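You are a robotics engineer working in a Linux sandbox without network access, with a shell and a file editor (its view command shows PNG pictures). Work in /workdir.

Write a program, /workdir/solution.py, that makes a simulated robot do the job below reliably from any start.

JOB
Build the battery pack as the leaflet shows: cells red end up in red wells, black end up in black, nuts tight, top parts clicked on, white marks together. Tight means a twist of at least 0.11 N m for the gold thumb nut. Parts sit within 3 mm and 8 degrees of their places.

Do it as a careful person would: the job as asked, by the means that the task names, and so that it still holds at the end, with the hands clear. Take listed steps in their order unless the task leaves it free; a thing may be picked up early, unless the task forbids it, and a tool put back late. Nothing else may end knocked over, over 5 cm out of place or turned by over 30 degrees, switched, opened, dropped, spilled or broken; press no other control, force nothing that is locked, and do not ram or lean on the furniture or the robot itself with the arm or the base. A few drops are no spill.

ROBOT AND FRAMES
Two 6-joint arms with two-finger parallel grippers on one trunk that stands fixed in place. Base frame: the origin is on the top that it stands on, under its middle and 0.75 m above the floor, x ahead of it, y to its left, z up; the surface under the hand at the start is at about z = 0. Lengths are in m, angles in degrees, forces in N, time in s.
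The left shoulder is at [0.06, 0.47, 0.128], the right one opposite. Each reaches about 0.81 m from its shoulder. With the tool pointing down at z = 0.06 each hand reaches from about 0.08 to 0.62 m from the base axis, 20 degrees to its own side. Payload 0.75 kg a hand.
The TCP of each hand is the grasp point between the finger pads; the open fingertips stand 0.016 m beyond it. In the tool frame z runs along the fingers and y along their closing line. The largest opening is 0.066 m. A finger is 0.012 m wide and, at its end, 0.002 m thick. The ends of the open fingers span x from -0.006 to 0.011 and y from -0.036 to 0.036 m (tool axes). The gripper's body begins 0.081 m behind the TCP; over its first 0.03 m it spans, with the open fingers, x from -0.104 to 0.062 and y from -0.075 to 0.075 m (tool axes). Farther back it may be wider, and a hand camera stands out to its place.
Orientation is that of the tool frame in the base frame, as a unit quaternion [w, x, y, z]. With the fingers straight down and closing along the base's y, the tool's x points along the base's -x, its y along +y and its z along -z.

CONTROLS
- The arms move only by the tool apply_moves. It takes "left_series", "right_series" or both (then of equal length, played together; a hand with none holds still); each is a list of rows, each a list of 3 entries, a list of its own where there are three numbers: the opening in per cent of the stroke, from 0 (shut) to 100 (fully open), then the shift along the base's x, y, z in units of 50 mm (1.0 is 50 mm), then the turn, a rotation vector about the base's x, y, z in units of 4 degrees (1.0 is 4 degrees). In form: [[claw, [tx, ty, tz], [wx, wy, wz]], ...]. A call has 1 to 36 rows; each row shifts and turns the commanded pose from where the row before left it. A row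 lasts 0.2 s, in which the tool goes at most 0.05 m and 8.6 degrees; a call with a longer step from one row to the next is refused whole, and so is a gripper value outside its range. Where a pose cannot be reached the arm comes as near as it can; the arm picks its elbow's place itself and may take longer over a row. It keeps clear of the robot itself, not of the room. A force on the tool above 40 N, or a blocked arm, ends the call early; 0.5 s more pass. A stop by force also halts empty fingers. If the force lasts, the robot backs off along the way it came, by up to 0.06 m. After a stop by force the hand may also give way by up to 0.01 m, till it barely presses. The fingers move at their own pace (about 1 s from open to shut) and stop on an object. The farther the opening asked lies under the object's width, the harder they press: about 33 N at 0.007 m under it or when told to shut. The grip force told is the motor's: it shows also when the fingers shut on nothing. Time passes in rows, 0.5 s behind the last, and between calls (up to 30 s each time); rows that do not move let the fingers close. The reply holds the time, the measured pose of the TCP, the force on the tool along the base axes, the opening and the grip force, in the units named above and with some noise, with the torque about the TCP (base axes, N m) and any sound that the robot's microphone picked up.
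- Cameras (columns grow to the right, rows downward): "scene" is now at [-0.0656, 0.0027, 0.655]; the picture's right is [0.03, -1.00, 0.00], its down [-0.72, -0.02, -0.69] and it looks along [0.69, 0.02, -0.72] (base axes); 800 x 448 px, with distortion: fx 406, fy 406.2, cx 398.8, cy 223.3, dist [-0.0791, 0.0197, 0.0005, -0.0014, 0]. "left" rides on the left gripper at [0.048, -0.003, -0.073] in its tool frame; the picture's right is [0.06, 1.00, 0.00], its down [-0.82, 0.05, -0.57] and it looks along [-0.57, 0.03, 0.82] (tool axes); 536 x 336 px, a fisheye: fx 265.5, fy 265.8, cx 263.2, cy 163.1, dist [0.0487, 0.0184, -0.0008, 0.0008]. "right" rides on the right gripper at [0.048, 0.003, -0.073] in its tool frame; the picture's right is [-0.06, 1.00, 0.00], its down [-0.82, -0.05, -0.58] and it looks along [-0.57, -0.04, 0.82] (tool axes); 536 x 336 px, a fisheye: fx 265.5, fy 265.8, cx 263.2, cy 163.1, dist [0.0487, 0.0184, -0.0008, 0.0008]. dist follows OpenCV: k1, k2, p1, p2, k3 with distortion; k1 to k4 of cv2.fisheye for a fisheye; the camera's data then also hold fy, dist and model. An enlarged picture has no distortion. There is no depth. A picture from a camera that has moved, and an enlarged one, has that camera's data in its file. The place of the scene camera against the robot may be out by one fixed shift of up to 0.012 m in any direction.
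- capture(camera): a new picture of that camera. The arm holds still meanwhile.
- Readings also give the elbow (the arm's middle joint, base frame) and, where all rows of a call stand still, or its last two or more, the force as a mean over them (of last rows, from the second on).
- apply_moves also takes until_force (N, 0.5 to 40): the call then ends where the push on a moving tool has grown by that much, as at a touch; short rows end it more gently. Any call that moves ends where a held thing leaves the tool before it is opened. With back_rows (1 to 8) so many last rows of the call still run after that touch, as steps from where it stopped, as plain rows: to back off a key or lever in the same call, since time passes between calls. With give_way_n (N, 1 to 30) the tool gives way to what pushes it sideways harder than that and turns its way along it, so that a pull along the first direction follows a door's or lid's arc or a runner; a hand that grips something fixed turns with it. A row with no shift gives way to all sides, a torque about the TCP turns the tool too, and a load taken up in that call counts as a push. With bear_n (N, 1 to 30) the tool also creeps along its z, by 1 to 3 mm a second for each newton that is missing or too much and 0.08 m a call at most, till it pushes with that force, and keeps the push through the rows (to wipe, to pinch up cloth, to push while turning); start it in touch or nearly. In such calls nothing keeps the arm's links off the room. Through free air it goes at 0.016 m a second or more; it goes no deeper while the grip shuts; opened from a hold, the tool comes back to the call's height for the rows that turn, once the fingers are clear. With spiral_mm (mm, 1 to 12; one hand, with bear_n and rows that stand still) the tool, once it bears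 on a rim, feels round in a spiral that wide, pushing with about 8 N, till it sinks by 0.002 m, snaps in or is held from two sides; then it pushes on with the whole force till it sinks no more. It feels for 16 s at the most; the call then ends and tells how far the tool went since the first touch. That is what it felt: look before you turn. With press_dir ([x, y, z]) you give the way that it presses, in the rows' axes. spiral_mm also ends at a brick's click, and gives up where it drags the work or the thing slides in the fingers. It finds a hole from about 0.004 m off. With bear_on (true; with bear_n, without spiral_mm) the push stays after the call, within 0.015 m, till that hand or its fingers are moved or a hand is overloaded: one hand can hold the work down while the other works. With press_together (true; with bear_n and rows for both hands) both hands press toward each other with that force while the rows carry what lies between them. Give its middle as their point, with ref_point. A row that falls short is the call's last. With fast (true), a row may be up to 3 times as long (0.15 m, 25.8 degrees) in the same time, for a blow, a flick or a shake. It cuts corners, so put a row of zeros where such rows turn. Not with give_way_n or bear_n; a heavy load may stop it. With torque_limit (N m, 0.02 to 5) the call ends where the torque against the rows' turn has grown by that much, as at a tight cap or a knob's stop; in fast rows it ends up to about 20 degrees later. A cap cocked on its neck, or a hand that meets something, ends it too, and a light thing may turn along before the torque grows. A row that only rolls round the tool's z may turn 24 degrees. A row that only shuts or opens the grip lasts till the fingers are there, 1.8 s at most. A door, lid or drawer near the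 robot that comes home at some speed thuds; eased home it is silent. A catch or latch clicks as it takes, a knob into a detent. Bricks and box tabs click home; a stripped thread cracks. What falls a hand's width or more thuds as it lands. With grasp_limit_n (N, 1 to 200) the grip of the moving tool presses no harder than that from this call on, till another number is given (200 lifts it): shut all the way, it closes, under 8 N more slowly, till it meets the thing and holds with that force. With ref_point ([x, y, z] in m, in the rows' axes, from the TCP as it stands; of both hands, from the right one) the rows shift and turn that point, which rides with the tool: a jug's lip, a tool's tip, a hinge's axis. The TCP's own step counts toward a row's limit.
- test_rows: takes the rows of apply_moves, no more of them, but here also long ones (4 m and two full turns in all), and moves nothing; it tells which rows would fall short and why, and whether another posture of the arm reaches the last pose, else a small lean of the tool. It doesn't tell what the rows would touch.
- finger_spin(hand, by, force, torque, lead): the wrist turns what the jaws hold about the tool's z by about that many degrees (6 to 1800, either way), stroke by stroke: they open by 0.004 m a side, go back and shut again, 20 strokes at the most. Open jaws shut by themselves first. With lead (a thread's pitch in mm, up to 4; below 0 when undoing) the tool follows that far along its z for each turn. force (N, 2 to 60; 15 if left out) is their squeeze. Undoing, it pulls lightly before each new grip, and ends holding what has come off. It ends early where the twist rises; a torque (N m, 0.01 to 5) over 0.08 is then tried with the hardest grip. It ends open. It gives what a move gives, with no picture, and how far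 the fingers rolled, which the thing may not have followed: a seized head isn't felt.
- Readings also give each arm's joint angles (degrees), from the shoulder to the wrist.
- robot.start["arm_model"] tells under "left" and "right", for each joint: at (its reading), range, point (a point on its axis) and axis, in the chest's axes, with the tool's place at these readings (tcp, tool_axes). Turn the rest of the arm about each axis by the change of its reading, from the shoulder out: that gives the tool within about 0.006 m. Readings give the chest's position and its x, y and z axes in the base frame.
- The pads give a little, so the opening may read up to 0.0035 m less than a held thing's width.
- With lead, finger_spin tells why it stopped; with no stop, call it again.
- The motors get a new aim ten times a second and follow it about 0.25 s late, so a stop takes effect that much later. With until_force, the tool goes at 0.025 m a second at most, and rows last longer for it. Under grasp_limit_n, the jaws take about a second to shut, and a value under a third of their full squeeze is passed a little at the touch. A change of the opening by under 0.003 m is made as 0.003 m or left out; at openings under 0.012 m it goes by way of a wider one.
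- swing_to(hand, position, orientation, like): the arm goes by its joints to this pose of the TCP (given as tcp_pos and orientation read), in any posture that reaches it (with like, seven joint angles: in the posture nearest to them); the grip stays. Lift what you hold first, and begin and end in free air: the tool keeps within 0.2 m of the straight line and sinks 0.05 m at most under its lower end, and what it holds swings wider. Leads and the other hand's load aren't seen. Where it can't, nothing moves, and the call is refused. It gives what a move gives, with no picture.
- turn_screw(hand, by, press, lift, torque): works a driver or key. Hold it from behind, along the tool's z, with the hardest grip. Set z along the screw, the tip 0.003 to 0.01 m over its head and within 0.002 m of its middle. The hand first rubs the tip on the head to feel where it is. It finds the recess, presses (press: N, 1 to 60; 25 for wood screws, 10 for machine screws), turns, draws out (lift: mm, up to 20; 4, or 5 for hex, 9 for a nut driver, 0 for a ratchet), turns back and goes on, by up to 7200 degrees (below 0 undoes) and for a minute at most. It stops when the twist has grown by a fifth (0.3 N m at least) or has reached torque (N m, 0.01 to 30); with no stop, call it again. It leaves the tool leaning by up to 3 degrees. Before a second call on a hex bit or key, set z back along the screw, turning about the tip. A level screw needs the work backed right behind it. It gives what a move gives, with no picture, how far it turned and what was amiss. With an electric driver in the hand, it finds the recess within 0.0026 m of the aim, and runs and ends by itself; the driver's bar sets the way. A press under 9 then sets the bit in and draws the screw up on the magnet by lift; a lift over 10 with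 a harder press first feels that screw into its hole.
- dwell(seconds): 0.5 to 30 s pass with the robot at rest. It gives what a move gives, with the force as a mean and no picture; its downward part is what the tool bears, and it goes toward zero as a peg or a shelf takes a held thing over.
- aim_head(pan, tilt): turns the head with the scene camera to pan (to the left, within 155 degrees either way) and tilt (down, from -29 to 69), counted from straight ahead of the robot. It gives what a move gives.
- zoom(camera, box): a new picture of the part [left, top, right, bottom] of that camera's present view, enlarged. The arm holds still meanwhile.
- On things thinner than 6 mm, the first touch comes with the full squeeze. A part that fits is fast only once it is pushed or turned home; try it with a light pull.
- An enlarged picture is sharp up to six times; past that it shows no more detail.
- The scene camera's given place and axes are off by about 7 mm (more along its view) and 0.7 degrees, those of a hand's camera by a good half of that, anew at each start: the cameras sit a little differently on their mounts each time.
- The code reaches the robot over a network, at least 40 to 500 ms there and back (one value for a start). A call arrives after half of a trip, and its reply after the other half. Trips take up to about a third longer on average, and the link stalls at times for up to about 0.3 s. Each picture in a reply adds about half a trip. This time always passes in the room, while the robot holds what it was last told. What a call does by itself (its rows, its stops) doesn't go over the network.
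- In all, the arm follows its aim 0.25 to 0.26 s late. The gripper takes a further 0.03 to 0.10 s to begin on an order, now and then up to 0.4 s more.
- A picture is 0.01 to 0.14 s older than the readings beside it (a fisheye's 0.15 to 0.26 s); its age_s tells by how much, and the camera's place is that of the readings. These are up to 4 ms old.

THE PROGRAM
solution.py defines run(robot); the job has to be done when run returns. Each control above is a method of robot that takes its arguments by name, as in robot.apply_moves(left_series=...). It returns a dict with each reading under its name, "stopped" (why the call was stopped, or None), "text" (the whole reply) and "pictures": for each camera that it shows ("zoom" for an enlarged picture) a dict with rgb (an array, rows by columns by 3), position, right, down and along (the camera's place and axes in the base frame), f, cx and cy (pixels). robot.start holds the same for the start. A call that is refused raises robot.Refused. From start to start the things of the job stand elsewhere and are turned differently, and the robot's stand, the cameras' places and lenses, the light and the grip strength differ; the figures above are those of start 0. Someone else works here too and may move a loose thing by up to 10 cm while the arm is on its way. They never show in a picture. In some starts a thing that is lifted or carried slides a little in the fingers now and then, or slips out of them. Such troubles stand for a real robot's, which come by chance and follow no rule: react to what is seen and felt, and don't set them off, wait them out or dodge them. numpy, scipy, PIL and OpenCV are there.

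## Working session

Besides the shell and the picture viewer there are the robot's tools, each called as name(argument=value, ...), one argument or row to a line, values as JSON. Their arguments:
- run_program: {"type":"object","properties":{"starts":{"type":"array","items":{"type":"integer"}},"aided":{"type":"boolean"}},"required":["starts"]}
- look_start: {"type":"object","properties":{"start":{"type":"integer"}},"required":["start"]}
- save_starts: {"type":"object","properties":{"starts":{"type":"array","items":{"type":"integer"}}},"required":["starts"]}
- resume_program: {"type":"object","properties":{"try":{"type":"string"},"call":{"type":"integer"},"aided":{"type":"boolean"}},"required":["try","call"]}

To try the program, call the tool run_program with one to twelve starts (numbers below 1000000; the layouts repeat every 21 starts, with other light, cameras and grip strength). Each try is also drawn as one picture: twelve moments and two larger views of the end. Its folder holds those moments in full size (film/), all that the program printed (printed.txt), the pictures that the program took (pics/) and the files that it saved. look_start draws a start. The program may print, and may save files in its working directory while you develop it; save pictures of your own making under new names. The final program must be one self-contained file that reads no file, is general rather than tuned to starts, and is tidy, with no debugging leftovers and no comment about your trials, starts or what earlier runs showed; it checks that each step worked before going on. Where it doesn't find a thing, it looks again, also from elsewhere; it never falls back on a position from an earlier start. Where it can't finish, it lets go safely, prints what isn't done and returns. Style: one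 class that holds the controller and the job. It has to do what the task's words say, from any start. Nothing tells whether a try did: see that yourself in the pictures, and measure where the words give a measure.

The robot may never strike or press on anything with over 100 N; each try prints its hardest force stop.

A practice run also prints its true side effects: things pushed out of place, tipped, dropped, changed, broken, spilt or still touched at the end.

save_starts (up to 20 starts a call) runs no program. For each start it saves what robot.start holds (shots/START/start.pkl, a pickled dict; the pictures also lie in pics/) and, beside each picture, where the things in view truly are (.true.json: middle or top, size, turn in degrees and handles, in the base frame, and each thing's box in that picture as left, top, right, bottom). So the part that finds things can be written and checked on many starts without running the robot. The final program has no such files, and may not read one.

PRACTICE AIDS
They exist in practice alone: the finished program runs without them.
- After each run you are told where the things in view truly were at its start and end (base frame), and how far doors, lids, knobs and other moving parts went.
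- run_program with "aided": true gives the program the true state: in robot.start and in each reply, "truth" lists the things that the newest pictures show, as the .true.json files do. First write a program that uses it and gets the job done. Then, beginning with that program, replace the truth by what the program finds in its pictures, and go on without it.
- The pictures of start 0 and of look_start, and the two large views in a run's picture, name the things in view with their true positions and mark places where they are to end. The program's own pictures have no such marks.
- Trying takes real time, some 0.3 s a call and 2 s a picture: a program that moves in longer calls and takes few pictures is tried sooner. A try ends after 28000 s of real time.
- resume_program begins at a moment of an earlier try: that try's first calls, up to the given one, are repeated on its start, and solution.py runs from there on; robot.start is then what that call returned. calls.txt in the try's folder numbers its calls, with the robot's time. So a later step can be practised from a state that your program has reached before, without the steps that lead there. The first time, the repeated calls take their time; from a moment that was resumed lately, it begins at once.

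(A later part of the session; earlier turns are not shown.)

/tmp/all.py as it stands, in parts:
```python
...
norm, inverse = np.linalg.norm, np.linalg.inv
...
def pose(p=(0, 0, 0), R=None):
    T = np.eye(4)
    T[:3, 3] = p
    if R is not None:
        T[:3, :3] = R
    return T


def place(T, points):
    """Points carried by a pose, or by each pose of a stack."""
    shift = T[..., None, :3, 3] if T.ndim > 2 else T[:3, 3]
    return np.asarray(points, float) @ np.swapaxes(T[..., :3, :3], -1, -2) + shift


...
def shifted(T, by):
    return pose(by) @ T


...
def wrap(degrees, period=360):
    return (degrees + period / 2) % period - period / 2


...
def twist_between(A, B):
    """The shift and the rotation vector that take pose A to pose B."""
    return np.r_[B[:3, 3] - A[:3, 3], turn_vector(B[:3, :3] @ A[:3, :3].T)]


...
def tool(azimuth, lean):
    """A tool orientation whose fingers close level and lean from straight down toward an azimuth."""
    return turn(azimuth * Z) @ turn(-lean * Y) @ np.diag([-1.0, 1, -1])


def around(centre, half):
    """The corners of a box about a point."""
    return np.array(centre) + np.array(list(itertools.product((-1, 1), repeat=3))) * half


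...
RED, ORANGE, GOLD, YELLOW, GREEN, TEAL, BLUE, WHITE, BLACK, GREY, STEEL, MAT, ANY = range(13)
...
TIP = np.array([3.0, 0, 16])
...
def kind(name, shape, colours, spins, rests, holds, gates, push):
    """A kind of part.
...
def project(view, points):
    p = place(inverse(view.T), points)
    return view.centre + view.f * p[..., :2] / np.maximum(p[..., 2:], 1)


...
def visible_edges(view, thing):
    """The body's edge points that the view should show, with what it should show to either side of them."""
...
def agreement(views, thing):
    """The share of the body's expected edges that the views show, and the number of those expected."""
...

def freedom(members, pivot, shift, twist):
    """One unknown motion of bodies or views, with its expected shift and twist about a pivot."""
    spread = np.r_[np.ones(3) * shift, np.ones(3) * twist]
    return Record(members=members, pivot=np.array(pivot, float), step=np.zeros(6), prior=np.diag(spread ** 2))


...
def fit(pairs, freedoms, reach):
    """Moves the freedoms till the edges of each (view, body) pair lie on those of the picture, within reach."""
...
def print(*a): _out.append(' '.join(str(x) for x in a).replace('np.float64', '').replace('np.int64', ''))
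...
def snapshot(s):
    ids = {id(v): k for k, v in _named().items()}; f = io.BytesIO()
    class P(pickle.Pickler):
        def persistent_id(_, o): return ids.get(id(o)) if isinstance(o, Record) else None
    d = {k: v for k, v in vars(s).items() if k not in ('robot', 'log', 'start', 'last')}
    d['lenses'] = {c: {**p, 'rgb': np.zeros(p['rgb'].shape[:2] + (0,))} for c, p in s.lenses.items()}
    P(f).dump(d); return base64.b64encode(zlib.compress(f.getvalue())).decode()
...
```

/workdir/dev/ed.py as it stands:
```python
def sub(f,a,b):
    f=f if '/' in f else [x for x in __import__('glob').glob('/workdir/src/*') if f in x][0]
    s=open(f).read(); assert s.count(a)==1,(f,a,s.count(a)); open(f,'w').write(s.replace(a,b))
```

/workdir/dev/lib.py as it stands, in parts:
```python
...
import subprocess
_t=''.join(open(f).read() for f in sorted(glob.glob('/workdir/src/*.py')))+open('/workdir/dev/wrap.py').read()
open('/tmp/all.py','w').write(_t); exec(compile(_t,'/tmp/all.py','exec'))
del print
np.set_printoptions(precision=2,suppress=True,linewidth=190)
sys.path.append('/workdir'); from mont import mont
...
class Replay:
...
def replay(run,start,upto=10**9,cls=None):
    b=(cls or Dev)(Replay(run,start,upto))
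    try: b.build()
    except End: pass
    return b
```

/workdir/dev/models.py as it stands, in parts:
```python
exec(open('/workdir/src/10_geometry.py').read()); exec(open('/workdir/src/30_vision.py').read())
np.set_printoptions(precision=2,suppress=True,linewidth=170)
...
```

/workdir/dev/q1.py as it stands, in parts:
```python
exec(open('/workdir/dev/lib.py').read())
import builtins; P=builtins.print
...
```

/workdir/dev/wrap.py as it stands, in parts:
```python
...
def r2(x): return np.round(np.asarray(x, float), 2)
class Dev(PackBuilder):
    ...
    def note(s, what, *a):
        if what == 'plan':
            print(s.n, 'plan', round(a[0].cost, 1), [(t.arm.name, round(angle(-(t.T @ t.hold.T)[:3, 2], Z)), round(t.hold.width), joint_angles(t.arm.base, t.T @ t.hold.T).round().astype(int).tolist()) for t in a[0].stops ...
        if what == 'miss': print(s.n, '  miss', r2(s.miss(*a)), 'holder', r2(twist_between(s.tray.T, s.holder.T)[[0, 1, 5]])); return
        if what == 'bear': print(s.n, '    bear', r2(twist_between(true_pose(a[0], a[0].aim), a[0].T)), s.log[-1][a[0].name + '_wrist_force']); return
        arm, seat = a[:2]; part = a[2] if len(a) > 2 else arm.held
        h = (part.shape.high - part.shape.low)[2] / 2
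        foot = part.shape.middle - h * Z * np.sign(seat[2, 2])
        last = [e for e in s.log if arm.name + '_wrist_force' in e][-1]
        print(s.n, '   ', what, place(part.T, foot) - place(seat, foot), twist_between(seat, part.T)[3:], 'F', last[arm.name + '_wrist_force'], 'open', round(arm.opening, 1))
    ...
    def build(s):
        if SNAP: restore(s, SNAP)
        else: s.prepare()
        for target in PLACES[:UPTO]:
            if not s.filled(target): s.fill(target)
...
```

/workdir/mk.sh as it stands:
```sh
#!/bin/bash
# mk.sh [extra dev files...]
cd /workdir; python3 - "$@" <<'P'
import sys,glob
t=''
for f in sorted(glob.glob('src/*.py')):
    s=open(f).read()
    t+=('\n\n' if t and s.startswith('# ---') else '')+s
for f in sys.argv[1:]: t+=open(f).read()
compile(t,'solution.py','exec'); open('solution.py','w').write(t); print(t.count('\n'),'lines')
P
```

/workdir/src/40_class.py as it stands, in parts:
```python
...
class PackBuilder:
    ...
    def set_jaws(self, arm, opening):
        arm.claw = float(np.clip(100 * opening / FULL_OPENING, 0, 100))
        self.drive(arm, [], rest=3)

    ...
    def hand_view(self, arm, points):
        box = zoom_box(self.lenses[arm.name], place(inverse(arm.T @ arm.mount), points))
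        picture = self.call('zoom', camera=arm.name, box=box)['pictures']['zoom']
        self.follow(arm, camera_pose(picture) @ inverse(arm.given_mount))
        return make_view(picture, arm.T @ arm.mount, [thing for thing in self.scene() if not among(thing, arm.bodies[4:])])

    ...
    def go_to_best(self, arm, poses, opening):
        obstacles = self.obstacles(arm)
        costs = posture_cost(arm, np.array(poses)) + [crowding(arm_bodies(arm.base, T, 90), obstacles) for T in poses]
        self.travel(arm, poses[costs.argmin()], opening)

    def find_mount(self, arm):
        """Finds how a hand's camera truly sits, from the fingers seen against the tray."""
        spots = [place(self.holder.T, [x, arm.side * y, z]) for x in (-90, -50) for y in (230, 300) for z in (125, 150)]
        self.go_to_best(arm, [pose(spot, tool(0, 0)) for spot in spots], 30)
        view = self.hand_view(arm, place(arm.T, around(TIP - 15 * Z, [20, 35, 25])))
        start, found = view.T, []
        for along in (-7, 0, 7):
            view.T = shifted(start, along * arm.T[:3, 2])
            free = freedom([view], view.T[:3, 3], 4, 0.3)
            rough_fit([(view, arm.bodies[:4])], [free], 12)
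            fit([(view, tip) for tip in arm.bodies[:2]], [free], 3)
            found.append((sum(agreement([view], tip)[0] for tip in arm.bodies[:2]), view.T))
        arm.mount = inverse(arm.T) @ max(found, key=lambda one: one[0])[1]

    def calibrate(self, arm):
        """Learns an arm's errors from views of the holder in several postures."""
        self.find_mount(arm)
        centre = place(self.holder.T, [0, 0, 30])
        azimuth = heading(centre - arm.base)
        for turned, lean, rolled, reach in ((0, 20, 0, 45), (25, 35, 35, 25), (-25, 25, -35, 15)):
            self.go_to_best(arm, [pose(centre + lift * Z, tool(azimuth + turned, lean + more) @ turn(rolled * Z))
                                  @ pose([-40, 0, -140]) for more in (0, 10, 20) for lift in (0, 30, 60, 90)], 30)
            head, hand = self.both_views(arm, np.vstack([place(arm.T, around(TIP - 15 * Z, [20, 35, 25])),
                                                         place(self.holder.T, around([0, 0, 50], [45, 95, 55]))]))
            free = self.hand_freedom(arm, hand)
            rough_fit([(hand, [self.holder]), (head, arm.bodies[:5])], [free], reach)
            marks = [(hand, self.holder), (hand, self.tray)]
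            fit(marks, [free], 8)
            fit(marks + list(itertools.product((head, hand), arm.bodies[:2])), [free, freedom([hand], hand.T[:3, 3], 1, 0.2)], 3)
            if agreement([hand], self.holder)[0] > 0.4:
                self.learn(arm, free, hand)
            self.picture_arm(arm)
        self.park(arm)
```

```bash
cd /workdir && cat > dev/s1.py <<'E'
exec(open('/workdir/dev/lib.py').read())
UPTO=11
b=replay(14,9)
print(b.n,[ (p.kind.name, bool(p.place)) for p in b.parts])
open('runs/014_start9/snap_11.txt','w').write(f'{b.n} '+snapshot(b))
E
time python3 dev/s1.py; tail -3 runs/014_start9/calls.txt; wc -c runs/014_start9/snap_1*.txt; tail -32 runs/014_start9/dev.txt
```

```text
34   cal [-16.3    1.84   1.52  -2.93   1.56   1.35] [-0.18 -0.1   0.32 -0.05  0.04 -0.05]
37   cal [-0.07 -0.43 -1.42  0.38  0.32 -0.04] [ 0.09 -0.08 -0.45 -0.04  0.04 -0.  ]
40   cal [-0.59 -0.11  0.56 -0.25 -0.06  0.03] [-0.02  0.07  0.15  0.04 -0.01  0.  ]
41 calib left [  0.79  -0.09   0.14  -3.31  -1.01  -0.11 -16.73   4.37   0.  ] mount [ 4.87  0.56 -9.55 -0.25  0.32 -0.32]
46   cal [-17.63  -2.96   7.6    3.42   0.19  -0.32] [-0.14  0.03  0.55 -0.01 -0.06  0.04]
49   cal [ 0.28 -1.32  1.32  0.72 -0.64 -0.1 ] [ 0.16 -0.05 -0.16 -0.01 -0.08 -0.03]
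52   cal [ 0.42  0.78 -0.91 -0.42  0.43 -0.09] [-0.03  0.11 -0.25  0.05  0.1   0.04]
53 calib right [ -1.08  -0.23   0.02   3.47  -2.29  -1.75 -23.78  -4.74   0.12] mount [ 2.93  0.46  1.68  0.07 -0.28  0.46]
53 ===== 0 a cell in a red well cpu 17
56 plan 8.6 [('left', 35, 18, [-45, 21, 100, -32, 32, 52]), ('left', 35, 18, [-41, 37, 69, -17, 41, 28])]
59   look l [ 0.5   0.49 -0.82  0.1   0.11  0.01] ('cell', np.float64(0.8), [0.77, 0.16, -1.35, -0.1, 0.31, 0.0])
63   look l [ 0.04  0.04  0.25  0.01 -0.02 -0.03] ('cell', np.float64(0.86), [-0.03, -0.09, -0.02, -0.11, 0.01, 0.0])
69   look l [-0.23 -0.08 -0.15  0.03 -0.02 -0.01] ('cell', np.float64(0.73), [-0.91, 0.78, -0.16, -0.58, -0.02, 0.39])
69     looked [ 2.17  0.89 47.29] [ 0.33 -1.07  0.27] F [-13.3, 11.6, -2.2] open 17.0
75   look l [ 0.18  0.14 -0.01  0.02 -0.01  0.03] ('cell', np.float64(0.74), [0.21, -0.19, -0.16, 0.13, 0.25, -0.1])
75     looked [-0.54  0.66 18.14] [-0.08  0.61 -1.34] F [-1.9, 0.2, 2.5] open 17.0
79     feel [-0.6  -0.28 12.07] [-0.08  0.46 -2.21] F [1.8, -2.3, 3.9] open 17.0
80     feel [-0.34  0.02 11.18] [-0.1   0.43 -2.26] F [2.9, -2.7, 3.8] open 17.0
82   look l [-0.03 -0.21  0.02  0.01  0.02  0.03] ('cell', np.float64(0.6), [-0.01, 0.01, 0.02, -0.01, -0.05, 0.01])
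82     looked [-0.33 -0.01 10.41] [-0.06  0.5  -2.27] F [2.9, -2.7, 3.8] open 17.0
83     down [ 1.06 -2.04  0.6 ] [-0.42 -0.08  0.23] F [8.8, -5.5, 8.5] open 17.0
84     bear [-0.17 -0.65  1.41  0.24  0.16 -0.18] [4.8, -4.1, 15.8]
85     pushed [ 0.27 -0.41  0.18] [0.2  0.23 0.05] F [-4.9, 3.6, 5.2] open 17.0
89   look l [-0.04  0.18 -0.35  0.01 -0.03 -0.03] ('cell', np.float64(0.73), [-0.81, -0.44, 0.19, -0.78, 0.5, -0.0])
89   miss [0.51 0.28 0.94] holder [-0.04 -0.03  0.01]
89 ===== 1 a cell in a red well cpu 20
92 plan 8.7 [('right', 40, 18, [22, 24, 97, 46, 36, -70]), ('right', 40, 18, [47, 50, 48, 24, 48, -38])]
96   look r [-1.87  0.35 -1.12  0.07 -0.06  0.2 ] ('cell', np.float64(0.79), [0.75, -0.54, 1.29, -1.15, -1.86, 0.02])
100   look r [-0.07  0.01 -0.17  0.   -0.    0.02] ('cell', np.float64(0.82), [-0.37, -0.27, -0.05, -0.46, 0.65, -0.0])
111   look r [-0.3  -0.89  0.28  0.04 -0.05 -0.09] ('cell', np.float64(0.76), [1.27, -0.05, -1.02, -0.11, 0.74, -0.03])
111     looked [ 0.93 -1.58 49.04] [-0.3  -0.52 -0.06] F [-14.8, -16.6, -3.8] open 16.9
115   look r [-0.07  0.31  0.81  0.14 -0.09  0.01] ('cell', np.float64(0.72), [-0.01, -0.08, -0.08, 0.09, -0.13, -0.09])
115     looked [ 1.7   0.97 19.66] [ 0.29 -0.17  0.33] F [-4.1, -3.6, 3.2] open 16.9
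119     feel [ 0.78  0.51 11.91] [ 0.27  0.18 -0.05] F [2.9, 3.5, 4.0] open 16.9
121   look r [-0.07  0.08 -0.8  -0.09  0.09  0.03] ('cell', np.float64(0.68), [0.06, 0.21, 0.02, -0.17, 0.19, 0.15])
121     looked [ 0.27  0.32 11.34] [0.26 0.49 0.67] F [2.9, 3.5, 4.0] open 16.9
122     down [0.69 0.62 1.98] [-0.06 -0.18  0.25] F [1.4, 1.7, 3.9] open 16.9
123     bear [-0.12 -0.04  1.33 -0.37 -0.01  0.38] [-3.6, -5.1, 10.8]
124     pushed [ 0.4   0.35 -0.06] [-0.25 -0.18  0.32] F [-5.3, -7.8, 2.8] open 16.9
128   look r [ 0.26 -0.49 -0.07 -0.02  0.02 -0.12] ('cell', np.float64(0.8), [1.23, 0.98, 0.19, -0.11, 0.5, -0.0])
128   miss [0.25 0.15 0.48] holder [ 2.12  2.59 -1.35]
128 ===== 2 a cell in a red well cpu 25
131 plan 8.9 [('right', 34, 18, [29, 36, 73, 16, 39, -26]), ('right', 35, 18, [55, 42, 61, -28, 53, 54])]
134   look r [-0.17  0.28 -0.48  0.1   0.02  0.09] ('cell', np.float64(0.82), [-0.18, 0.17, 1.22, -0.2, -0.88, 0.0])
137   look r [-0.16  0.3  -0.28  0.07 -0.01 -0.02] ('cell', np.float64(0.81), [-0.2, -0.06, -0.02, -0.03, 0.41, 0.0])
146   look r [-0.16  0.83 -0.75 -0.17  0.27  0.14] ('cell', np.float64(0.78), [0.73, -0.47, -0.35, 0.34, 0.67, -0.35])
146     looked [ 1.24 -0.93 50.49] [-0.3   0.02 -0.37] F [-8.8, -16.0, -2.4] open 17.0
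151   look r [-0.26  0.49  0.27  0.    0.02 -0.03] ('cell', np.float64(0.84), [-0.05, -0.02, -0.03, 0.05, -0.28, -0.05])
151     looked [ 0.72  0.43 20.52] [ 0.05 -0.2  -0.3 ] F [-1.5, -2.1, 3.1] open 17.0
155     feel [ 0.5   0.21 12.02] [ 0.18  0.2  -0.69] F [-0.2, 0.9, 4.4] open 17.0
156     feel [-0.41  0.33 10.67] [ 0.04  0.2  -0.63] F [-0.1, -0.5, 3.2] open 17.0
158   look r [-0.07  0.27  0.14 -0.03  0.02  0.  ] ('cell', np.float64(0.66), [0.05, -0.03, -0.05, 0.03, 0.06, -0.03])
158     looked [ 0.84  0.37 10.98] [ 0.01  0.21 -0.68] F [-0.1, -0.5, 3.2] open 17.0
159     down [-0.37  0.53 -0.35] [-0.18  0.01  0.09] F [2.7, 4.2, 5.7] open 17.0
160     bear [-0.3   0.1   0.88 -0.15  0.04 -0.37] [-1.8, -3.7, 13.0]
161     pushed [-0.2   0.42 -0.15] [-0.36 -0.06  0.28] F [0.7, 2.6, 4.5] open 16.9
165   look r [ 0.29 -0.32 -0.12 -0.05  0.03 -0.04] ('cell', np.float64(0.86), [-1.99, -0.88, 0.35, -0.02, 2.24, -0.02])
165   miss [1.17 0.25 2.21] holder [ 2.28  2.62 -1.28]
165 ===== 3 a cell in a black well cpu 30
168 plan 17.2 [('right', 34, 18, [23, 31, 82, 22, 37, -36]), ('right', 56, 18, [34, 29, 65, 50, 52, 96]), ('left', 56, 18, [-34, 27, 69, -51, 50, -95]), ('left', 35, 18, [-34, 36, 71, -30, 50, 57])]
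171   look r [-0.45  0.07 -1.07  0.03 -0.01  0.04] ('cell', np.float64(0.83), [-0.44, 0.14, 1.33, -0.24, -0.73, 0.02])
176   look r [ 0.08 -0.08 -0.1   0.01  0.05  0.04] ('cell', np.float64(0.81), [-0.05, -0.08, 0.14, 0.06, 0.15, 0.0])
188   look r [ 1.75 -1.02  1.16  0.18 -0.03 -0.02] ('cell', np.float64(0.74), [-0.2, 0.51, 0.27, -0.59, -1.01, 0.38])
191   look l [ 0.36 -0.73  0.08 -0.03 -0.    0.1 ] ('cell', np.float64(0.74), [-0.36, 1.26, -0.49, -0.12, 0.0, 0.06])
195   look l [ 0.05  0.24 -0.    0.01  0.02  0.  ] ('cell', np.float64(0.74), [0.12, 0.02, 0.13, 0.13, -0.0, 0.1])
206   look l [-0.04 -0.25  0.34  0.01  0.01  0.  ] ('cell', np.float64(0.77), [0.11, 0.07, -0.63, 0.54, 0.19, 1.31])
206     looked [ 1.12  1.18 44.75] [ 0.4  -0.61 -0.89] F [-3.9, 3.1, 0.9] open 17.0
210   look l [ 0.16  0.07 -0.27 -0.02 -0.02 -0.02] ('cell', np.float64(0.76), [0.38, -0.03, 0.09, -0.1, -0.32, 0.06])
210     looked [ 0.32 -0.81 20.24] [-0.46 -0.1  -0.  ] F [2.1, -1.3, 2.8] open 17.0
214     feel [-0.55 -1.25 12.55] [-0.05 -0.03  0.16] F [-3.2, 3.5, 2.2] open 17.0
215     feel [-0.67  0.39 11.39] [ 0.38 -0.   -0.19] F [-10.1, 7.5, 0.3] open 17.0
217   look l [ 0.26 -0.02  0.    0.01 -0.03 -0.  ] ('cell', np.float64(0.67), [0.06, -0.01, 0.1, -0.12, -0.14, 0.09])
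217     looked [-0.32  0.16 10.86] [ 0.23 -0.07 -0.26] F [-10.1, 7.5, 0.3] open 17.0
218     down [ 0.63 -0.61  0.31] [-0.03 -0.09 -0.06] F [2.1, -1.6, 5.3] open 17.0
219     bear [ 0.3  -0.36  0.53 -0.2   0.03 -0.1 ] [7.0, -5.5, 15.7]
220     pushed [ 0.22 -0.4  -0.46] [-0.21  0.14  0.2 ] F [-6.8, 5.2, 3.9] open 17.0
224   look l [-0.07  0.14  0.06 -0.02  0.06 -0.06] ('cell', np.float64(0.85), [0.0, -0.14, -0.73, -0.17, -0.19, 0.0])
224   miss [ 0.65 -0.96  0.39] holder [ 2.33  2.57 -1.29]
224 ===== 4 a cell in a black well cpu 43
227 plan 18.0 [('right', 34, 18, [2, 37, 73, 36, 72, 80]), ('right', 56, 18, [59, 37, 60, -17, 28, 2]), ('left', 55, 18, [-20, 34, 65, -54, 93, 103]), ('left', 35, 18, [-41, 46, 54, -25, 54, -134])]
231   look r [-0.33 -0.15 -1.33  0.21  0.28  0.08] ('cell', np.float64(0.8), [-0.71, 0.65, 0.84, 0.2, 0.25, 0.03])
236   look r [ 0.71 -0.23 -0.29  0.07  0.09  0.09] ('cell', np.float64(0.82), [0.75, -0.67, -0.56, -0.55, -0.35, 0.0])
248   look r [ 0.03 -0.24  0.22  0.09  0.03 -0.05] ('cell', np.float64(0.82), [-0.79, -1.8, -2.46, 1.8, -0.82, 1.28])
252   look l [-0.58  0.    1.18 -0.08  0.15  0.01] ('cell', np.float64(0.78), [3.03, 0.74, 0.44, -0.62, 0.4, -0.91])
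259   look l [ 0.22 -0.02 -0.08 -0.01  0.04  0.  ] ('cell', np.float64(0.67), [0.01, 0.11, -0.32, -0.26, 0.16, -0.05])
272   look l [-0.03 -0.16 -0.53  0.05 -0.08  0.08] ('cell', np.float64(0.6), [-0.04, 0.05, -0.24, -1.92, -0.06, 2.26])
272     looked [ 0.16 -0.64 44.71] [ 0.06 -0.17 -3.21] F [-16.4, 14.4, -2.4] open 17.0
278   look l [-0.01  0.08  0.17 -0.   -0.15 -0.02] ('cell', np.float64(0.54), [-0.03, -0.02, 0.17, 0.11, -0.03, 0.08])
278     looked [ 1.05 -0.2  21.56] [ 0.17 -0.46  0.95] F [20.1, -18.1, -0.6] open 17.0
282     feel [ 0.04 -0.47 11.42] [-0.25 -0.29  2.19] F [16.7, -13.9, 0.1] open 17.0
284   look l [ 0.07 -0.18 -0.02  0.02 -0.08 -0.02] ('cell', np.float64(0.52), [-0.02, 0.03, 0.07, 0.32, -0.04, 0.23])
284     looked [ 0.35 -0.46 11.41] [ 0.11 -0.79  2.31] F [16.7, -13.9, 0.1] open 17.0
285     down [ 1.29 -1.54 10.98] [-0.81 -0.82  0.16] F [-14.0, 12.5, 3.1] open 17.0
286     bear [-0.68  1.8   0.63  0.16  0.23 -0.4 ] [-7.3, 6.4, 6.7]
287     pushed [-0.25  1.62 -0.24] [-0.03  0.31 -0.16] F [-5.0, 5.1, 1.3] open 17.0
291   look l [-0.17  0.08 -0.19  0.02  0.14 -0.01] ('cell', np.float64(0.66), [-0.03, -2.18, -0.74, 2.67, 0.17, -0.02])
291   miss [ 0.98 -0.82  2.69] holder [ 2.07  2.61 -1.34]
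291 ===== 5 a cell in a black well cpu 58
294 plan 15.4 [('right', 35, 18, [7, 36, 75, 35, 77, 72]), ('right', 56, 18, [59, 37, 60, -17, 28, 2]), ('left', 55, 18, [-20, 35, 65, -54, 93, -76]), ('left', 35, 18, [-43, 32, 78, -18, 37, 30])]
298   look r [ 0.14  0.19 -0.6   0.28  0.15  0.01] ('cell', np.float64(0.78), [-0.88, 0.38, 1.06, -0.03, 0.02, -0.0])
303   look r [-0.23  0.12 -0.14  0.09  0.12 -0.01] ('cell', np.float64(0.9), [0.24, -0.27, -0.16, -0.33, -0.24, -0.0])
313   look r [ 0.15 -0.15  0.4   0.21  0.01 -0.1 ] ('cell', np.float64(0.71), [-0.56, -1.61, -1.77, 1.63, -0.04, 1.13])
316   look l [ 0.44  0.43  0.48 -0.16  0.09 -0.02] ('cell', np.float64(0.77), [2.96, 1.09, 0.01, 0.02, 0.0, -0.67])
321   look l [ 0.3  -0.08 -0.32 -0.04  0.06 -0.02] ('cell', np.float64(0.74), [0.42, -0.04, -0.3, -0.46, 0.3, -0.12])
333   look l [-0.09 -0.32  0.11  0.08 -0.07  0.11] ('cell', np.float64(0.68), [-0.29, -0.08, 0.15, 0.05, 0.22, 0.46])
333     looked [-0.38  0.13 45.35] [ 0.3  -0.1  -0.36] F [3.9, -3.5, 3.5] open 17.0
339   look l [ 0.23  0.25 -0.37  0.04 -0.02 -0.06] ('cell', np.float64(0.67), [0.17, 0.05, -0.18, 0.25, -0.4, -0.19])
339     looked [-0.89  0.54 16.19] [-0.3   0.62 -0.06] F [-12.5, 9.2, -1.3] open 17.0
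343     feel [-2.03  1.1  12.29] [-0.14  0.7  -1.36] F [-11.9, 9.8, -0.1] open 17.0
344     feel [ 0.55 -0.31 11.99] [-0.76 -0.14 -2.7 ] F [-7.0, 4.8, 1.1] open 17.0
346   look l [-0.04 -0.12 -0.04  0.   -0.02 -0.05] ('cell', np.float64(0.67), [0.01, -0.03, -0.01, -0.11, -0.3, 0.07])
346     looked [ 0.9  -0.77 11.5 ] [-1.15 -0.3  -2.77] F [-7.0, 4.8, 1.1] open 17.0
347     down [ 0.07 -3.48  2.25] [-0.63 -0.15 -0.07] F [2.8, -1.3, 3.3] open 17.0
348     bear [-1.2  -1.93  0.93 -0.3   0.01 -0.19] [2.2, -3.0, 14.1]
349     pushed [-0.55 -1.68 -0.29] [-0.43  0.15  0.03] F [1.9, -1.2, 5.5] open 17.0
353   look l [ 0.11  0.02 -0.12 -0.01  0.02  0.02] ('cell', np.float64(0.82), [0.35, 1.7, -0.36, -0.71, -0.17, 0.0])
353   miss [ 0.14 -0.5   1.14] holder [ 2.29  2.61 -1.34]
353 ===== 6 the spacer frame cpu 66
356 plan 9.5 [('right', 40, 59, [12, 19, 115, 54, 51, 65]), ('right', 40, 59, [37, 45, 59, 38, 55, 113])]
360   look r [-0.08  1.05  1.22  0.05 -0.07  0.1 ] ('spacer frame', np.float64(0.68), [-0.58, 0.32, 0.74, 0.2, 0.1, 0.12])
364   look r [ 0.09  0.23  0.22 -0.    0.07 -0.  ] ('spacer frame', np.float64(0.71), [-0.04, 0.0, -0.0, 0.02, 0.17, 0.01])
374   look r [ 0.47 -0.33  0.02 -0.08 -0.02 -0.14] ('spacer frame', np.float64(0.7), [-2.36, 2.68, 0.7, -2.57, -3.43, 3.26])
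374     looked [ 0.75 -0.66 67.93] [-3.38 -0.3  -4.16] F [-13.4, -9.6, -2.9] open 57.6
380   look r [ 0.39 -0.06 -0.18  0.03  0.14 -0.03] ('spacer frame', np.float64(0.71), [-0.02, 0.02, 0.01, -0.05, -0.02, -0.02])
380     looked [-1.01  0.93 43.35] [-0.19  0.93  0.07] F [-10.0, -7.9, -1.7] open 57.6
384     feel [ 0.42 -0.53 36.05] [-0.21  1.3   0.1 ] F [-5.3, -3.0, 2.6] open 57.6
385     feel [ 0.59 -1.59 31.04] [-0.6   2.12  0.03] F [-14.4, -9.9, -1.8] open 57.6
387   look r [-0.09  0.32 -0.07 -0.03 -0.03 -0.01] ('spacer frame', np.float64(0.68), [0.16, 0.04, -0.12, -0.04, 0.3, 0.03])
387     looked [-0.56  0.03 31.42] [-0.31  2.21 -0.06] F [-14.4, -9.9, -1.8] open 57.6
393   look r [ 0.22  0.    0.22 -0.01  0.04 -0.02] ('spacer frame', np.float64(0.67), [-0.01, 0.02, -0.01, -0.02, -0.02, -0.0])
393     looked [-0.07  0.58 30.58] [ 0.   -0.34 -0.13] F [16.7, 10.4, -1.3] open 57.6
397     feel [ 1.44 -0.73 22.65] [ 0.55 -1.27 -0.22] F [12.6, 5.4, 0.9] open 57.6
398     feel [ 1.44 -0.9  20.89] [ 0.53 -1.36 -0.46] F [15.1, 8.1, -0.4] open 57.6
399     feel [ 0.99 -0.93 18.8 ] [ 0.69 -1.68 -0.19] F [12.8, 6.1, -1.3] open 57.6
401   look r [-0.27  0.32  0.21  0.    0.02  0.03] ('spacer frame', np.float64(0.67), [-0.05, -0.01, 0.05, 0.03, -0.0, 0.04])
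401     looked [-0.04  0.65 19.05] [ 0.67 -1.52 -0.13] F [12.8, 6.1, -1.3] open 57.6
402     down [0.43 0.25 0.4 ] [ 0.29 -0.04 -0.21] F [-13.0, -13.2, 1.4] open 57.6
403     bear [ 0.13  0.2   0.88  0.2   0.23 -0.19] [-9.0, -10.6, 7.7]
404     pushed [0.27 0.31 0.05] [ 0.23  0.4  -0.18] F [-13.9, -13.0, 0.8] open 57.6
408   look r [ 0.35 -0.34 -0.26 -0.01  0.06 -0.  ] ('spacer frame', np.float64(0.68), [-1.49, 0.83, -0.31, -0.15, -0.17, -0.64])
408   miss [ 0.51 -0.28  0.29] holder [ 0.37  3.67 -1.94]
408 ===== 7 a link cpu 73
411 plan 9.8 [('left', 38, 32, [-20, 34, 88, -40, 71, -62]), ('left', 40, 32, [-38, 45, 53, -37, 61, -113])]
415   look l [ 0.76  0.05 -0.24  0.1   0.18  0.08] ('link', np.float64(0.77), [-0.89, -0.31, 1.14, -0.06, 0.1, 0.24])
420   look l [ 0.23 -0.04  0.14 -0.   -0.05  0.07] ('link', np.float64(0.72), [-0.07, -0.0, 0.04, -0.59, 0.49, 0.15])
432   look l [-0.26 -0.08 -0.28  0.05 -0.07  0.05] ('link', np.float64(0.67), [-1.23, 0.17, 0.83, -1.16, -3.6, 0.76])
432     looked [-0.82 -0.36 39.24] [ 3.92 -0.67 -1.47] F [-14.7, 13.1, -2.7] open 32.8
436   look l [-0.21 -0.17  0.18  0.02 -0.01 -0.03] ('link', np.float64(0.65), [0.01, 0.05, -0.01, -0.14, 0.02, 0.01])
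436     looked [-0.15 -0.57 13.08] [-0.17  0.5  -0.03] F [19.9, -15.3, -0.6] open 32.8
438     feel [-0.03  0.59  2.69] [-0.52 -0.03  0.37] F [19.7, -14.5, -2.2] open 32.8
440   look l [ 0.24  0.06  0.13  0.01  0.03 -0.02] ('link', np.float64(0.67), [0.01, -0.03, -0.05, 0.07, -0.03, -0.03])
440     looked [0.23 0.54 2.72] [-0.42 -0.02  0.51] F [19.7, -14.5, -2.2] open 32.8
441     down [0.35 0.82 3.5 ] [-0.59 -0.21  0.29] F [-15.3, 10.6, -1.4] open 32.8
442     bear [-0.82  2.02  1.84  0.01 -0.07 -0.41] [-8.4, 6.2, 7.1]
443     pushed [-0.78  0.39  1.7 ] [-0.17  0.03 -0.2 ] F [-6.2, 5.0, 0.1] open 32.8
447   look l [-0.26 -0.24 -0.31  0.    0.01  0.06] ('link', np.float64(0.75), [0.74, -0.34, -0.83, -0.97, -0.12, 0.8])
447   miss [0.35 0.02 1.31] holder [ 0.22  3.71 -2.11]
447 ===== 8 a link cpu 78
450 plan 8.3 [('left', 35, 32, [-17, 12, 123, -54, 35, -82]), ('left', 35, 32, [-36, 41, 58, -32, 64, -113])]
453   look l [ 0.56 -0.57  0.64 -0.26  0.03  0.06] ('link', np.float64(0.86), [-1.0, -0.59, 1.16, -0.62, -0.17, 0.11])
457   look l [-0.14  0.09 -0.22 -0.03  0.03 -0.01] ('link', np.float64(0.84), [0.05, -0.05, -0.02, -0.35, -0.2, 0.0])
466   look l [-0.12 -0.04 -0.18  0.07 -0.08  0.1 ] ('link', np.float64(0.68), [-2.66, 0.09, 2.35, -0.39, -1.11, 0.51])
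466     looked [ 1.91  2.17 34.64] [ 1.09 -0.76  0.06] F [-15.1, 12.4, -3.1] open 32.8
472   look l [ 0.27 -0.1  -0.02  0.02  0.06  0.01] ('link', np.float64(0.65), [0.01, -0.02, -0.08, 0.08, 0.2, 0.06])
472     looked [ 1.   -0.42 14.11] [-0.35  0.28 -0.27] F [-6.6, 5.6, 0.6] open 32.8
476     feel [-0.04  0.06  3.97] [ 0.11  1.28 -0.46] F [-12.7, 7.6, -1.2] open 32.8
478   look l [-0.14  0.08 -0.19  0.01  0.03  0.01] ('link', np.float64(0.64), [0.04, 0.0, 0.0, -0.0, 0.26, -0.06])
478     looked [-0.01 -0.07  3.86] [-0.01  1.36 -0.29] F [-12.7, 7.6, -1.2] open 32.8
479     down [ 0.93 -0.46 -0.19] [-0.29  0.15  0.21] F [16.7, -10.9, 3.1] open 32.8
480     bear [-0.1   0.69  0.84 -0.28  0.15  0.23] [12.5, -9.9, 10.0]
481     pushed [-0.01  0.57 -0.12] [-0.21  0.28  0.34] F [9.5, -5.7, 0.6] open 32.8
485   look l [ 0.23 -0.14 -0.1  -0.01  0.    0.01] ('link', np.float64(0.65), [0.54, -0.68, -0.03, -0.34, -0.22, 0.38])
485   miss [ 0.42 -0.09  0.91] holder [ 0.31  3.67 -2.1 ]
485 ===== 9 a link cpu 82
488 plan 7.4 [('left', 28, 32, [7, 33, 86, -29, 72, -63]), ('left', 30, 32, [-34, 38, 62, -28, 66, -113])]
491   look l [ 0.67 -0.34  0.04 -0.41 -0.01  0.14] ('link', np.float64(0.9), [-1.41, -0.82, 1.28, 0.16, 0.36, 0.69])
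495   look l [ 0.05 -0.16 -0.09 -0.14  0.07 -0.  ] ('link', np.float64(0.91), [0.02, 0.25, 0.04, 1.06, 0.09, -0.18])
505   look l [-0.46 -0.19  0.26  0.08  0.02  0.06] ('link', np.float64(0.71), [-0.39, 0.29, -0.45, -0.12, -0.32, 0.34])
505     looked [-0.52  1.93 39.76] [ 0.9  -0.43 -0.46] F [-13.4, 8.2, -2.3] open 33.0
511   look l [-0.63  0.02  0.56 -0.06  0.02  0.  ] ('link', np.float64(0.7), [-0.03, -0.03, -0.01, -0.05, -0.08, -0.01])
511     looked [-0.21  0.76 10.1 ] [ 0.03  0.43 -0.09] F [-10.5, 6.9, -0.6] open 33.0
513     feel [ 0.58 -0.65  7.03] [-0.65  0.27 -0.29] F [-1.7, 1.6, 3.9] open 33.0
514     feel [ 0.55 -0.43  7.  ] [-0.54  0.65  0.1 ] F [-12.7, 9.3, 1.6] open 33.0
515     feel [ 0.55 -0.43  6.9 ] [-0.54  0.65  0.1 ] F [1.7, -1.2, 7.4] open 33.0
516     feel [ 0.8  -0.29  6.85] [-0.72  0.62  0.03] F [7.0, -5.1, 8.8] open 33.0
517     feel [-0.34  0.07  7.06] [-0.97  0.88 -0.47] F [7.1, -5.0, 7.7] open 33.0
518     feel [-0.02  0.13  7.17] [-1.64  1.36  0.08] F [8.3, -6.6, 9.2] open 33.0
519     feel [-0.09  0.15  7.25] [-1.55  1.42 -0.03] F [-7.1, 5.1, 3.1] open 33.0
520     feel [0.49 0.13 6.97] [-1.64  1.36  0.08] F [0.9, 0.6, 7.8] open 33.0
521     feel [0.87 0.05 6.96] [-1.64  1.15 -0.03] F [3.7, -2.4, 7.5] open 33.0
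522     feel [-0.23  1.04  6.85] [-1.55  1.56 -0.07] F [-6.8, 5.2, 3.6] open 33.0
523     feel [-0.32  1.03  6.85] [-1.57  1.58  0.01] F [3.8, -2.9, 6.8] open 33.0
524     feel [-0.15  0.52  6.95] [-1.9   1.55 -0.06] F [-4.7, 3.5, 4.4] open 33.0
525     feel [ 0.86 -0.21  6.99] [-2.05  1.4  -0.02] F [-2.9, 2.2, 5.3] open 33.0
526     feel [ 2.24 -0.96  7.43] [-2.29  1.26  0.36] F [7.3, -4.0, 9.4] open 33.0
527     feel [ 1.14 -0.43  7.  ] [-2.15  1.29 -0.07] F [5.4, -3.1, 7.6] open 33.0
528     feel [0.09 0.74 7.11] [-1.88  1.62  0.17] F [0.4, 0.7, 5.8] open 33.0
530   look l [ 0.06 -0.2   0.35 -0.01  0.02  0.02] ('link', np.float64(0.71), [-0.08, 0.04, -0.08, -0.02, -0.44, -0.1])
530     looked [0.6  1.73 7.12] [-1.31  1.65 -0.11] F [0.4, 0.7, 5.8] open 33.0
536   look l [-0.73  0.07  0.09 -0.05  0.07 -0.02] ('link', np.float64(0.71), [0.08, -0.03, -0.02, 0.23, 0.33, 0.07])
536     looked [-0.03 -0.25 13.86] [ 0.3  -0.4  -0.26] F [0.2, -0.4, -6.3] open 33.0
540     feel [-0.04 -0.81  7.71] [-0.46 -1.13  0.58] F [14.1, -11.1, 2.3] open 33.0
541     feel [ 0.34 -0.88  7.89] [-0.47 -1.52  0.44] F [14.6, -10.9, 3.3] open 33.0
542     feel [-0.96 -0.35  7.74] [-0.28 -1.52 -0.15] F [6.4, -4.6, 0.9] open 33.0
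543     feel [-0.4   0.23  7.68] [-0.13 -1.63  0.05] F [8.4, -6.4, 1.0] open 33.0
544     feel [-0.3   0.33  7.78] [-0.13 -1.63  0.05] F [8.0, -6.6, 1.0] open 33.0
545     feel [-0.64  0.39  7.81] [ 0.05 -1.6   0.12] F [-5.2, 3.2, -2.4] open 33.0
546     feel [ 0.34 -0.34  8.16] [ 0.13 -2.03  0.07] F [6.4, -3.7, 0.7] open 33.0
547     feel [ 2.14 -0.64  8.68] [-0.04 -2.48  0.29] F [13.2, -8.7, 3.3] open 33.0
548     feel [1.16 0.1  8.25] [-0.03 -2.59  0.51] F [9.6, -7.4, 0.9] open 33.0
549     feel [0.43 0.29 8.34] [ 0.05 -2.4   0.28] F [8.7, -7.5, 0.6] open 33.0
550     feel [-0.71 -0.17  8.18] [-0.11 -2.25  0.24] F [13.7, -10.4, 3.8] open 33.0
551     feel [-0.7  -0.19  8.29] [-0.12 -2.32  0.01] F [12.3, -8.8, 2.8] open 33.0
552     feel [ 0.12 -0.99  8.39] [-0.53 -2.54  0.17] F [13.0, -8.5, 1.8] open 33.0
553     feel [ 0.8  -0.52  7.93] [-0.36 -2.47  0.4 ] F [4.1, -3.1, 0.1] open 33.0
554     feel [ 0.74 -0.18  7.89] [-0.28 -2.55  0.42] F [13.6, -10.8, 2.9] open 33.0
555     feel [-0.64  0.73  8.28] [-0.27 -2.55  0.43] F [15.5, -11.4, 2.7] open 33.0
557   look l [-0.47  0.05  0.87 -0.12  0.04  0.01] ('link', np.float64(0.68), [0.07, -0.02, -0.1, -0.16, 0.14, -0.15])
557     looked [0.38 0.23 9.19] [-0.33 -2.31 -0.09] F [15.5, -11.4, 2.7] open 33.0
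563   look l [-0.1   0.05  0.19  0.11  0.    0.01] ('link', np.float64(0.73), [-0.06, -0.01, 0.09, 0.16, -0.1, 0.09])
563     looked [ 2.28 -0.14 12.3 ] [ 0.5   0.28 -0.67] F [-12.7, 8.9, -1.5] open 33.0
567     feel [-1.02  0.94  2.58] [ 0.92  2.14 -0.54] F [-14.5, 10.7, -0.5] open 33.0
569   look l [ 1.12  0.06 -1.19  0.09 -0.18  0.11] ('link', np.float64(0.7), [0.02, -0.03, 0.18, 0.07, 0.52, -0.08])
569     looked [0.78 0.61 1.14] [ 0.73  1.85 -0.42] F [-14.5, 10.7, -0.5] open 33.0
570     down [ 1.48 -0.8   0.62] [-0.1  -0.16  0.03] F [14.7, -9.1, 2.5] open 33.0
571     bear [-0.6   0.63  1.8  -0.01 -0.08  0.03] [13.0, -9.8, 9.8]
572     pushed [-0.43  0.56  0.86] [ 0.06 -0.11  0.19] F [-3.6, 3.0, -2.2] open 33.0
576   look l [-0.04 -0.02 -0.32  0.04  0.   -0.02] ('link', np.float64(0.7), [0.28, -0.31, -0.27, 0.2, -0.12, 0.25])
576   miss [0.22 0.16 0.57] holder [-4.44 -0.6   0.7 ]
576 ===== 10 the cover cpu 88
579 plan 9.1 [('left', 36, 56, [-26, 24, 106, 36, 69, 49]), ('left', 40, 56, [-36, 38, 65, -38, 57, -111])]
582   look l [ 0.88  1.01 -0.72 -0.08  0.21  0.05] ('cover', np.float64(0.63), [0.37, 0.64, -0.56, 0.02, -0.11, -0.04])
587   look l [ 0.06 -0.11 -0.12 -0.01  0.05  0.07] ('cover', np.float64(0.62), [0.04, 0.02, -0.1, 0.02, 0.05, 0.01])
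599   look l [-0.22 -0.24  0.21  0.04 -0.19  0.12] ('cover', np.float64(0.63), [-0.18, -0.08, 0.16, 0.48, -0.29, 0.58])
599     looked [ 0.12 -0.64 46.13] [ 0.58 -1.03  0.47] F [-15.4, 11.5, -3.2] open 55.0
603   look l [-0.16  0.11  0.26  0.07 -0.12  0.08] ('cover', np.float64(0.65), [0.05, 0.01, -0.07, -0.07, 0.03, -0.02])
603     looked [ 0.45  0.02 20.72] [0.02 0.02 0.09] F [-1.8, 0.4, 3.2] open 55.0
607     feel [ 0.36 -0.29 13.37] [-0.21  0.26 -0.08] F [-1.2, 1.7, 3.3] open 55.0
608     feel [-0.44 -0.61 11.93] [-0.39  0.59 -0.11] F [-6.8, 3.8, 0.4] open 55.0
610   look l [-0.23  0.34  0.35 -0.03 -0.09  0.04] ('cover', np.float64(0.68), [0.15, -0.0, -0.18, 0.4, 0.05, 0.36])
610     looked [-0.71 -0.99 11.92] [-0.29 -0.02 -0.04] F [-6.8, 3.8, 0.4] open 55.0
611     down [ 0.53 -0.32  2.58] [-0.3  -0.03 -0.01] F [0.5, -0.2, 6.6] open 55.0
612     bear [ 0.45 -0.41  3.47 -0.52  0.02 -0.02] [8.4, -3.3, 13.8]
613     pushed [ 0.54 -0.51  2.54] [-0.55 -0.08  0.11] F [0.2, 1.2, 5.7] open 55.0
617   look l [-0.1  -0.3  -0.45  0.13  0.08  0.01] ('cover', np.float64(0.75), [0.28, -0.54, 0.5, 0.67, -0.24, -0.11])
617   miss [1.45 1.77 0.35] holder [-4.47 -0.67  0.74]
617 [('cell', True), ('cell', True), ('cell', True), ('cell', True), ('spacer frame', True), ('link', True), ('link', True), ('module', False), ('cell', True), ('cell', True), ('nut', False), ('cover', True), ('link', True), ('fuse', False), ('nut', False), ('cap', False)]
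615 751.3 s apply_moves
616 751.4 s zoom
617 751.5 s zoom
20371 runs/014_start9/snap_1.txt
20688 runs/014_start9/snap_10.txt
20848 runs/014_start9/snap_11.txt
61907 total
554     feel [ 0.74 -0.18  7.89] [-0.28 -2.55  0.42] F [13.6, -10.8, 2.9] open 33.0
555     feel [-0.64  0.73  8.28] [-0.27 -2.55  0.43] F [15.5, -11.4, 2.7] open 33.0
557   look l [-0.47  0.05  0.87 -0.12  0.04  0.01] ('link', (0.68), [0.07, -0.02, -0.1, -0.16, 0.14, -0.15])
557     looked [0.38 0.23 9.19] [-0.33 -2.31 -0.09] F [15.5, -11.4, 2.7] open 33.0
563   look l [-0.1   0.05  0.19  0.11  0.    0.01] ('link', (0.73), [-0.06, -0.01, 0.09, 0.16, -0.1, 0.09])
563     looked [ 2.28 -0.14 12.3 ] [ 0.5   0.28 -0.67] F [-12.7, 8.9, -1.5] open 33.0
567     feel [-1.02  0.94  2.58] [ 0.92  2.14 -0.54] F [-14.5, 10.7, -0.5] open 33.0
569   look l [ 1.12  0.06 -1.19  0.09 -0.18  0.11] ('link', (0.7), [0.02, -0.03, 0.18, 0.07, 0.52, -0.08])
569     looked [0.78 0.61 1.14] [ 0.73  1.85 -0.42] F [-14.5, 10.7, -0.5] open 33.0
570     down [ 1.48 -0.8   0.62] [-0.1  -0.16  0.03] F [14.7, -9.1, 2.5] open 33.0
571     bear [-0.6   0.63  1.8  -0.01 -0.08  0.03] [13.0, -9.8, 9.8]
572     pushed [-0.43  0.56  0.86] [ 0.06 -0.11  0.19] F [-3.6, 3.0, -2.2] open 33.0
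576   look l [-0.04 -0.02 -0.32  0.04  0.   -0.02] ('link', (0.7), [0.28, -0.31, -0.27, 0.2, -0.12, 0.25])
576   miss [0.22 0.16 0.57] holder [-4.44 -0.6   0.7 ]
576 ===== 10 the cover cpu 83
579 plan 9.1 [('left', 36, 56, [-26, 24, 106, 36, 69, 49]), ('left', 40, 56, [-36, 38, 65, -38, 57, -111])]
582   look l [ 0.88  1.01 -0.72 -0.08  0.21  0.05] ('cover', (0.63), [0.37, 0.64, -0.56, 0.02, -0.11, -0.04])
587   look l [ 0.06 -0.11 -0.12 -0.01  0.05  0.07] ('cover', (0.62), [0.04, 0.02, -0.1, 0.02, 0.05, 0.01])
599   look l [-0.22 -0.24  0.21  0.04 -0.19  0.12] ('cover', (0.63), [-0.18, -0.08, 0.16, 0.48, -0.29, 0.58])
599     looked [ 0.12 -0.64 46.13] [ 0.58 -1.03  0.47] F [-15.4, 11.5, -3.2] open 55.0
603   look l [-0.16  0.11  0.26  0.07 -0.12  0.08] ('cover', (0.65), [0.05, 0.01, -0.07, -0.07, 0.03, -0.02])
603     looked [ 0.45  0.02 20.72] [0.02 0.02 0.09] F [-1.8, 0.4, 3.2] open 55.0
607     feel [ 0.36 -0.29 13.37] [-0.21  0.26 -0.08] F [-1.2, 1.7, 3.3] open 55.0
608     feel [-0.44 -0.61 11.93] [-0.39  0.59 -0.11] F [-6.8, 3.8, 0.4] open 55.0
610   look l [-0.23  0.34  0.35 -0.03 -0.09  0.04] ('cover', (0.68), [0.15, -0.0, -0.18, 0.4, 0.05, 0.36])
610     looked [-0.71 -0.99 11.92] [-0.29 -0.02 -0.04] F [-6.8, 3.8, 0.4] open 55.0
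611     down [ 0.53 -0.32  2.58] [-0.3  -0.03 -0.01] F [0.5, -0.2, 6.6] open 55.0
612     bear [ 0.45 -0.41  3.47 -0.52  0.02 -0.02] [8.4, -3.3, 13.8]
613     pushed [ 0.54 -0.51  2.54] [-0.55 -0.08  0.11] F [0.2, 1.2, 5.7] open 55.0
617   look l [-0.1  -0.3  -0.45  0.13  0.08  0.01] ('cover', (0.75), [0.28, -0.54, 0.5, 0.67, -0.24, -0.11])
617   miss [1.45 1.77 0.35] holder [-4.47 -0.67  0.74]
calls 617 cpu 89
real	1m35.187s
user	1m33.415s
sys	0m1.677s
```

```bash
cd /workdir && python3 - <<'E'
exec(open('dev/ed.py').read())
s=open('src/40_class.py').read()
a=s.index('    def find_mount'); b=s.index('    def calibrate')
s=s[:a]+'''    def find_mount(self, arm):
        """Finds how a hand's camera truly sits, from the outlines of the fingers at two openings against the tray."""
        spots = [place(self.holder.T, [x, arm.side * y, z]) for x in (-90, -50) for y in (230, 300) for z in (125, 150)]
        self.go_to_best(arm, [pose(spot, tool(0, 0)) for spot in spots], 50)
        pairs = []
        for opening in (50, 16):
            self.set_jaws(arm, opening)
            view = self.hand_view(arm, place(arm.T, around(TIP - 15 * Z, [20, 45, 25])))
            pairs += [(view, tip) for tip in arm.bodies[:2]]
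        views = [view for view, _ in pairs[::2]]
        shifts = np.array(list(itertools.product(range(-11, 12), range(-11, 12), range(-17, 18)))) @ view.T[:3, :3].T
        best = shifts[sum(darkness(view, tip, shifts) for view, tip in pairs).argmax()]
        for view in views:
            view.T = shifted(view.T, best)
        fit(pairs, [freedom(views, view.T[:3, 3], 1.5, 0.4)], 1.5)
        arm.mount = inverse(arm.T) @ view.T
        self.note('mount', arm, pairs)

'''+s[b:]
open('src/40_class.py','w').write(s)
sub('30_vision','''def freedom(members''','''def darkness(view, thing, shifts):
    """How much darker the picture is just inside a black body's outline than outside, for each shift of the view."""
    edges = visible_edges(view, thing)
    outward = np.where(edges.colours[0] == BLACK, 4, -4)[:, None] * edges.across
    pixels = project(view, place(thing.T, edges.local) - shifts[:, None])
    shade = np.log(cv2.GaussianBlur(view.rgb.max(2), (0, 0), 1.5) + 8)
    inside, outside = (cv2.remap(shade, (pixels + side * outward).astype(np.float32), None, cv2.INTER_LINEAR,
                                 borderMode=cv2.BORDER_REPLICATE) for side in (-1, 1))
    return np.clip(outside - inside, -0.3, 1).sum(1)


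def freedom(members''')
sub('dev/wrap.py',"""        if what == 'miss':""","""        if what == 'mount': print(s.n, 'mount', r2(twist_between(a[0].given_mount, a[0].mount)), [r2(agreement([v], t)).tolist() for v, t in a[1]]); s.pairs = None; return
        if what == 'miss':""")
sub('dev/lib.py','del print\n','_logprint=print\ndel print\n')
sub('dev/lib.py',"""    b=(cls or Dev)(Replay(run,start,upto))
    try: b.build()
    except End: pass
""","""    b=(cls or Dev)(Replay(run,start,upto))
    globals()['print']=_logprint
    try: b.build()
    except End: pass
    finally: del globals()['print']
""")
E
echo "UPTO = 0" > dev/e9.py; ./mk.sh dev/wrap.py dev/e9.py; python3 -c "print(23*23*35)"
```

```text
1702 lines
18515
```

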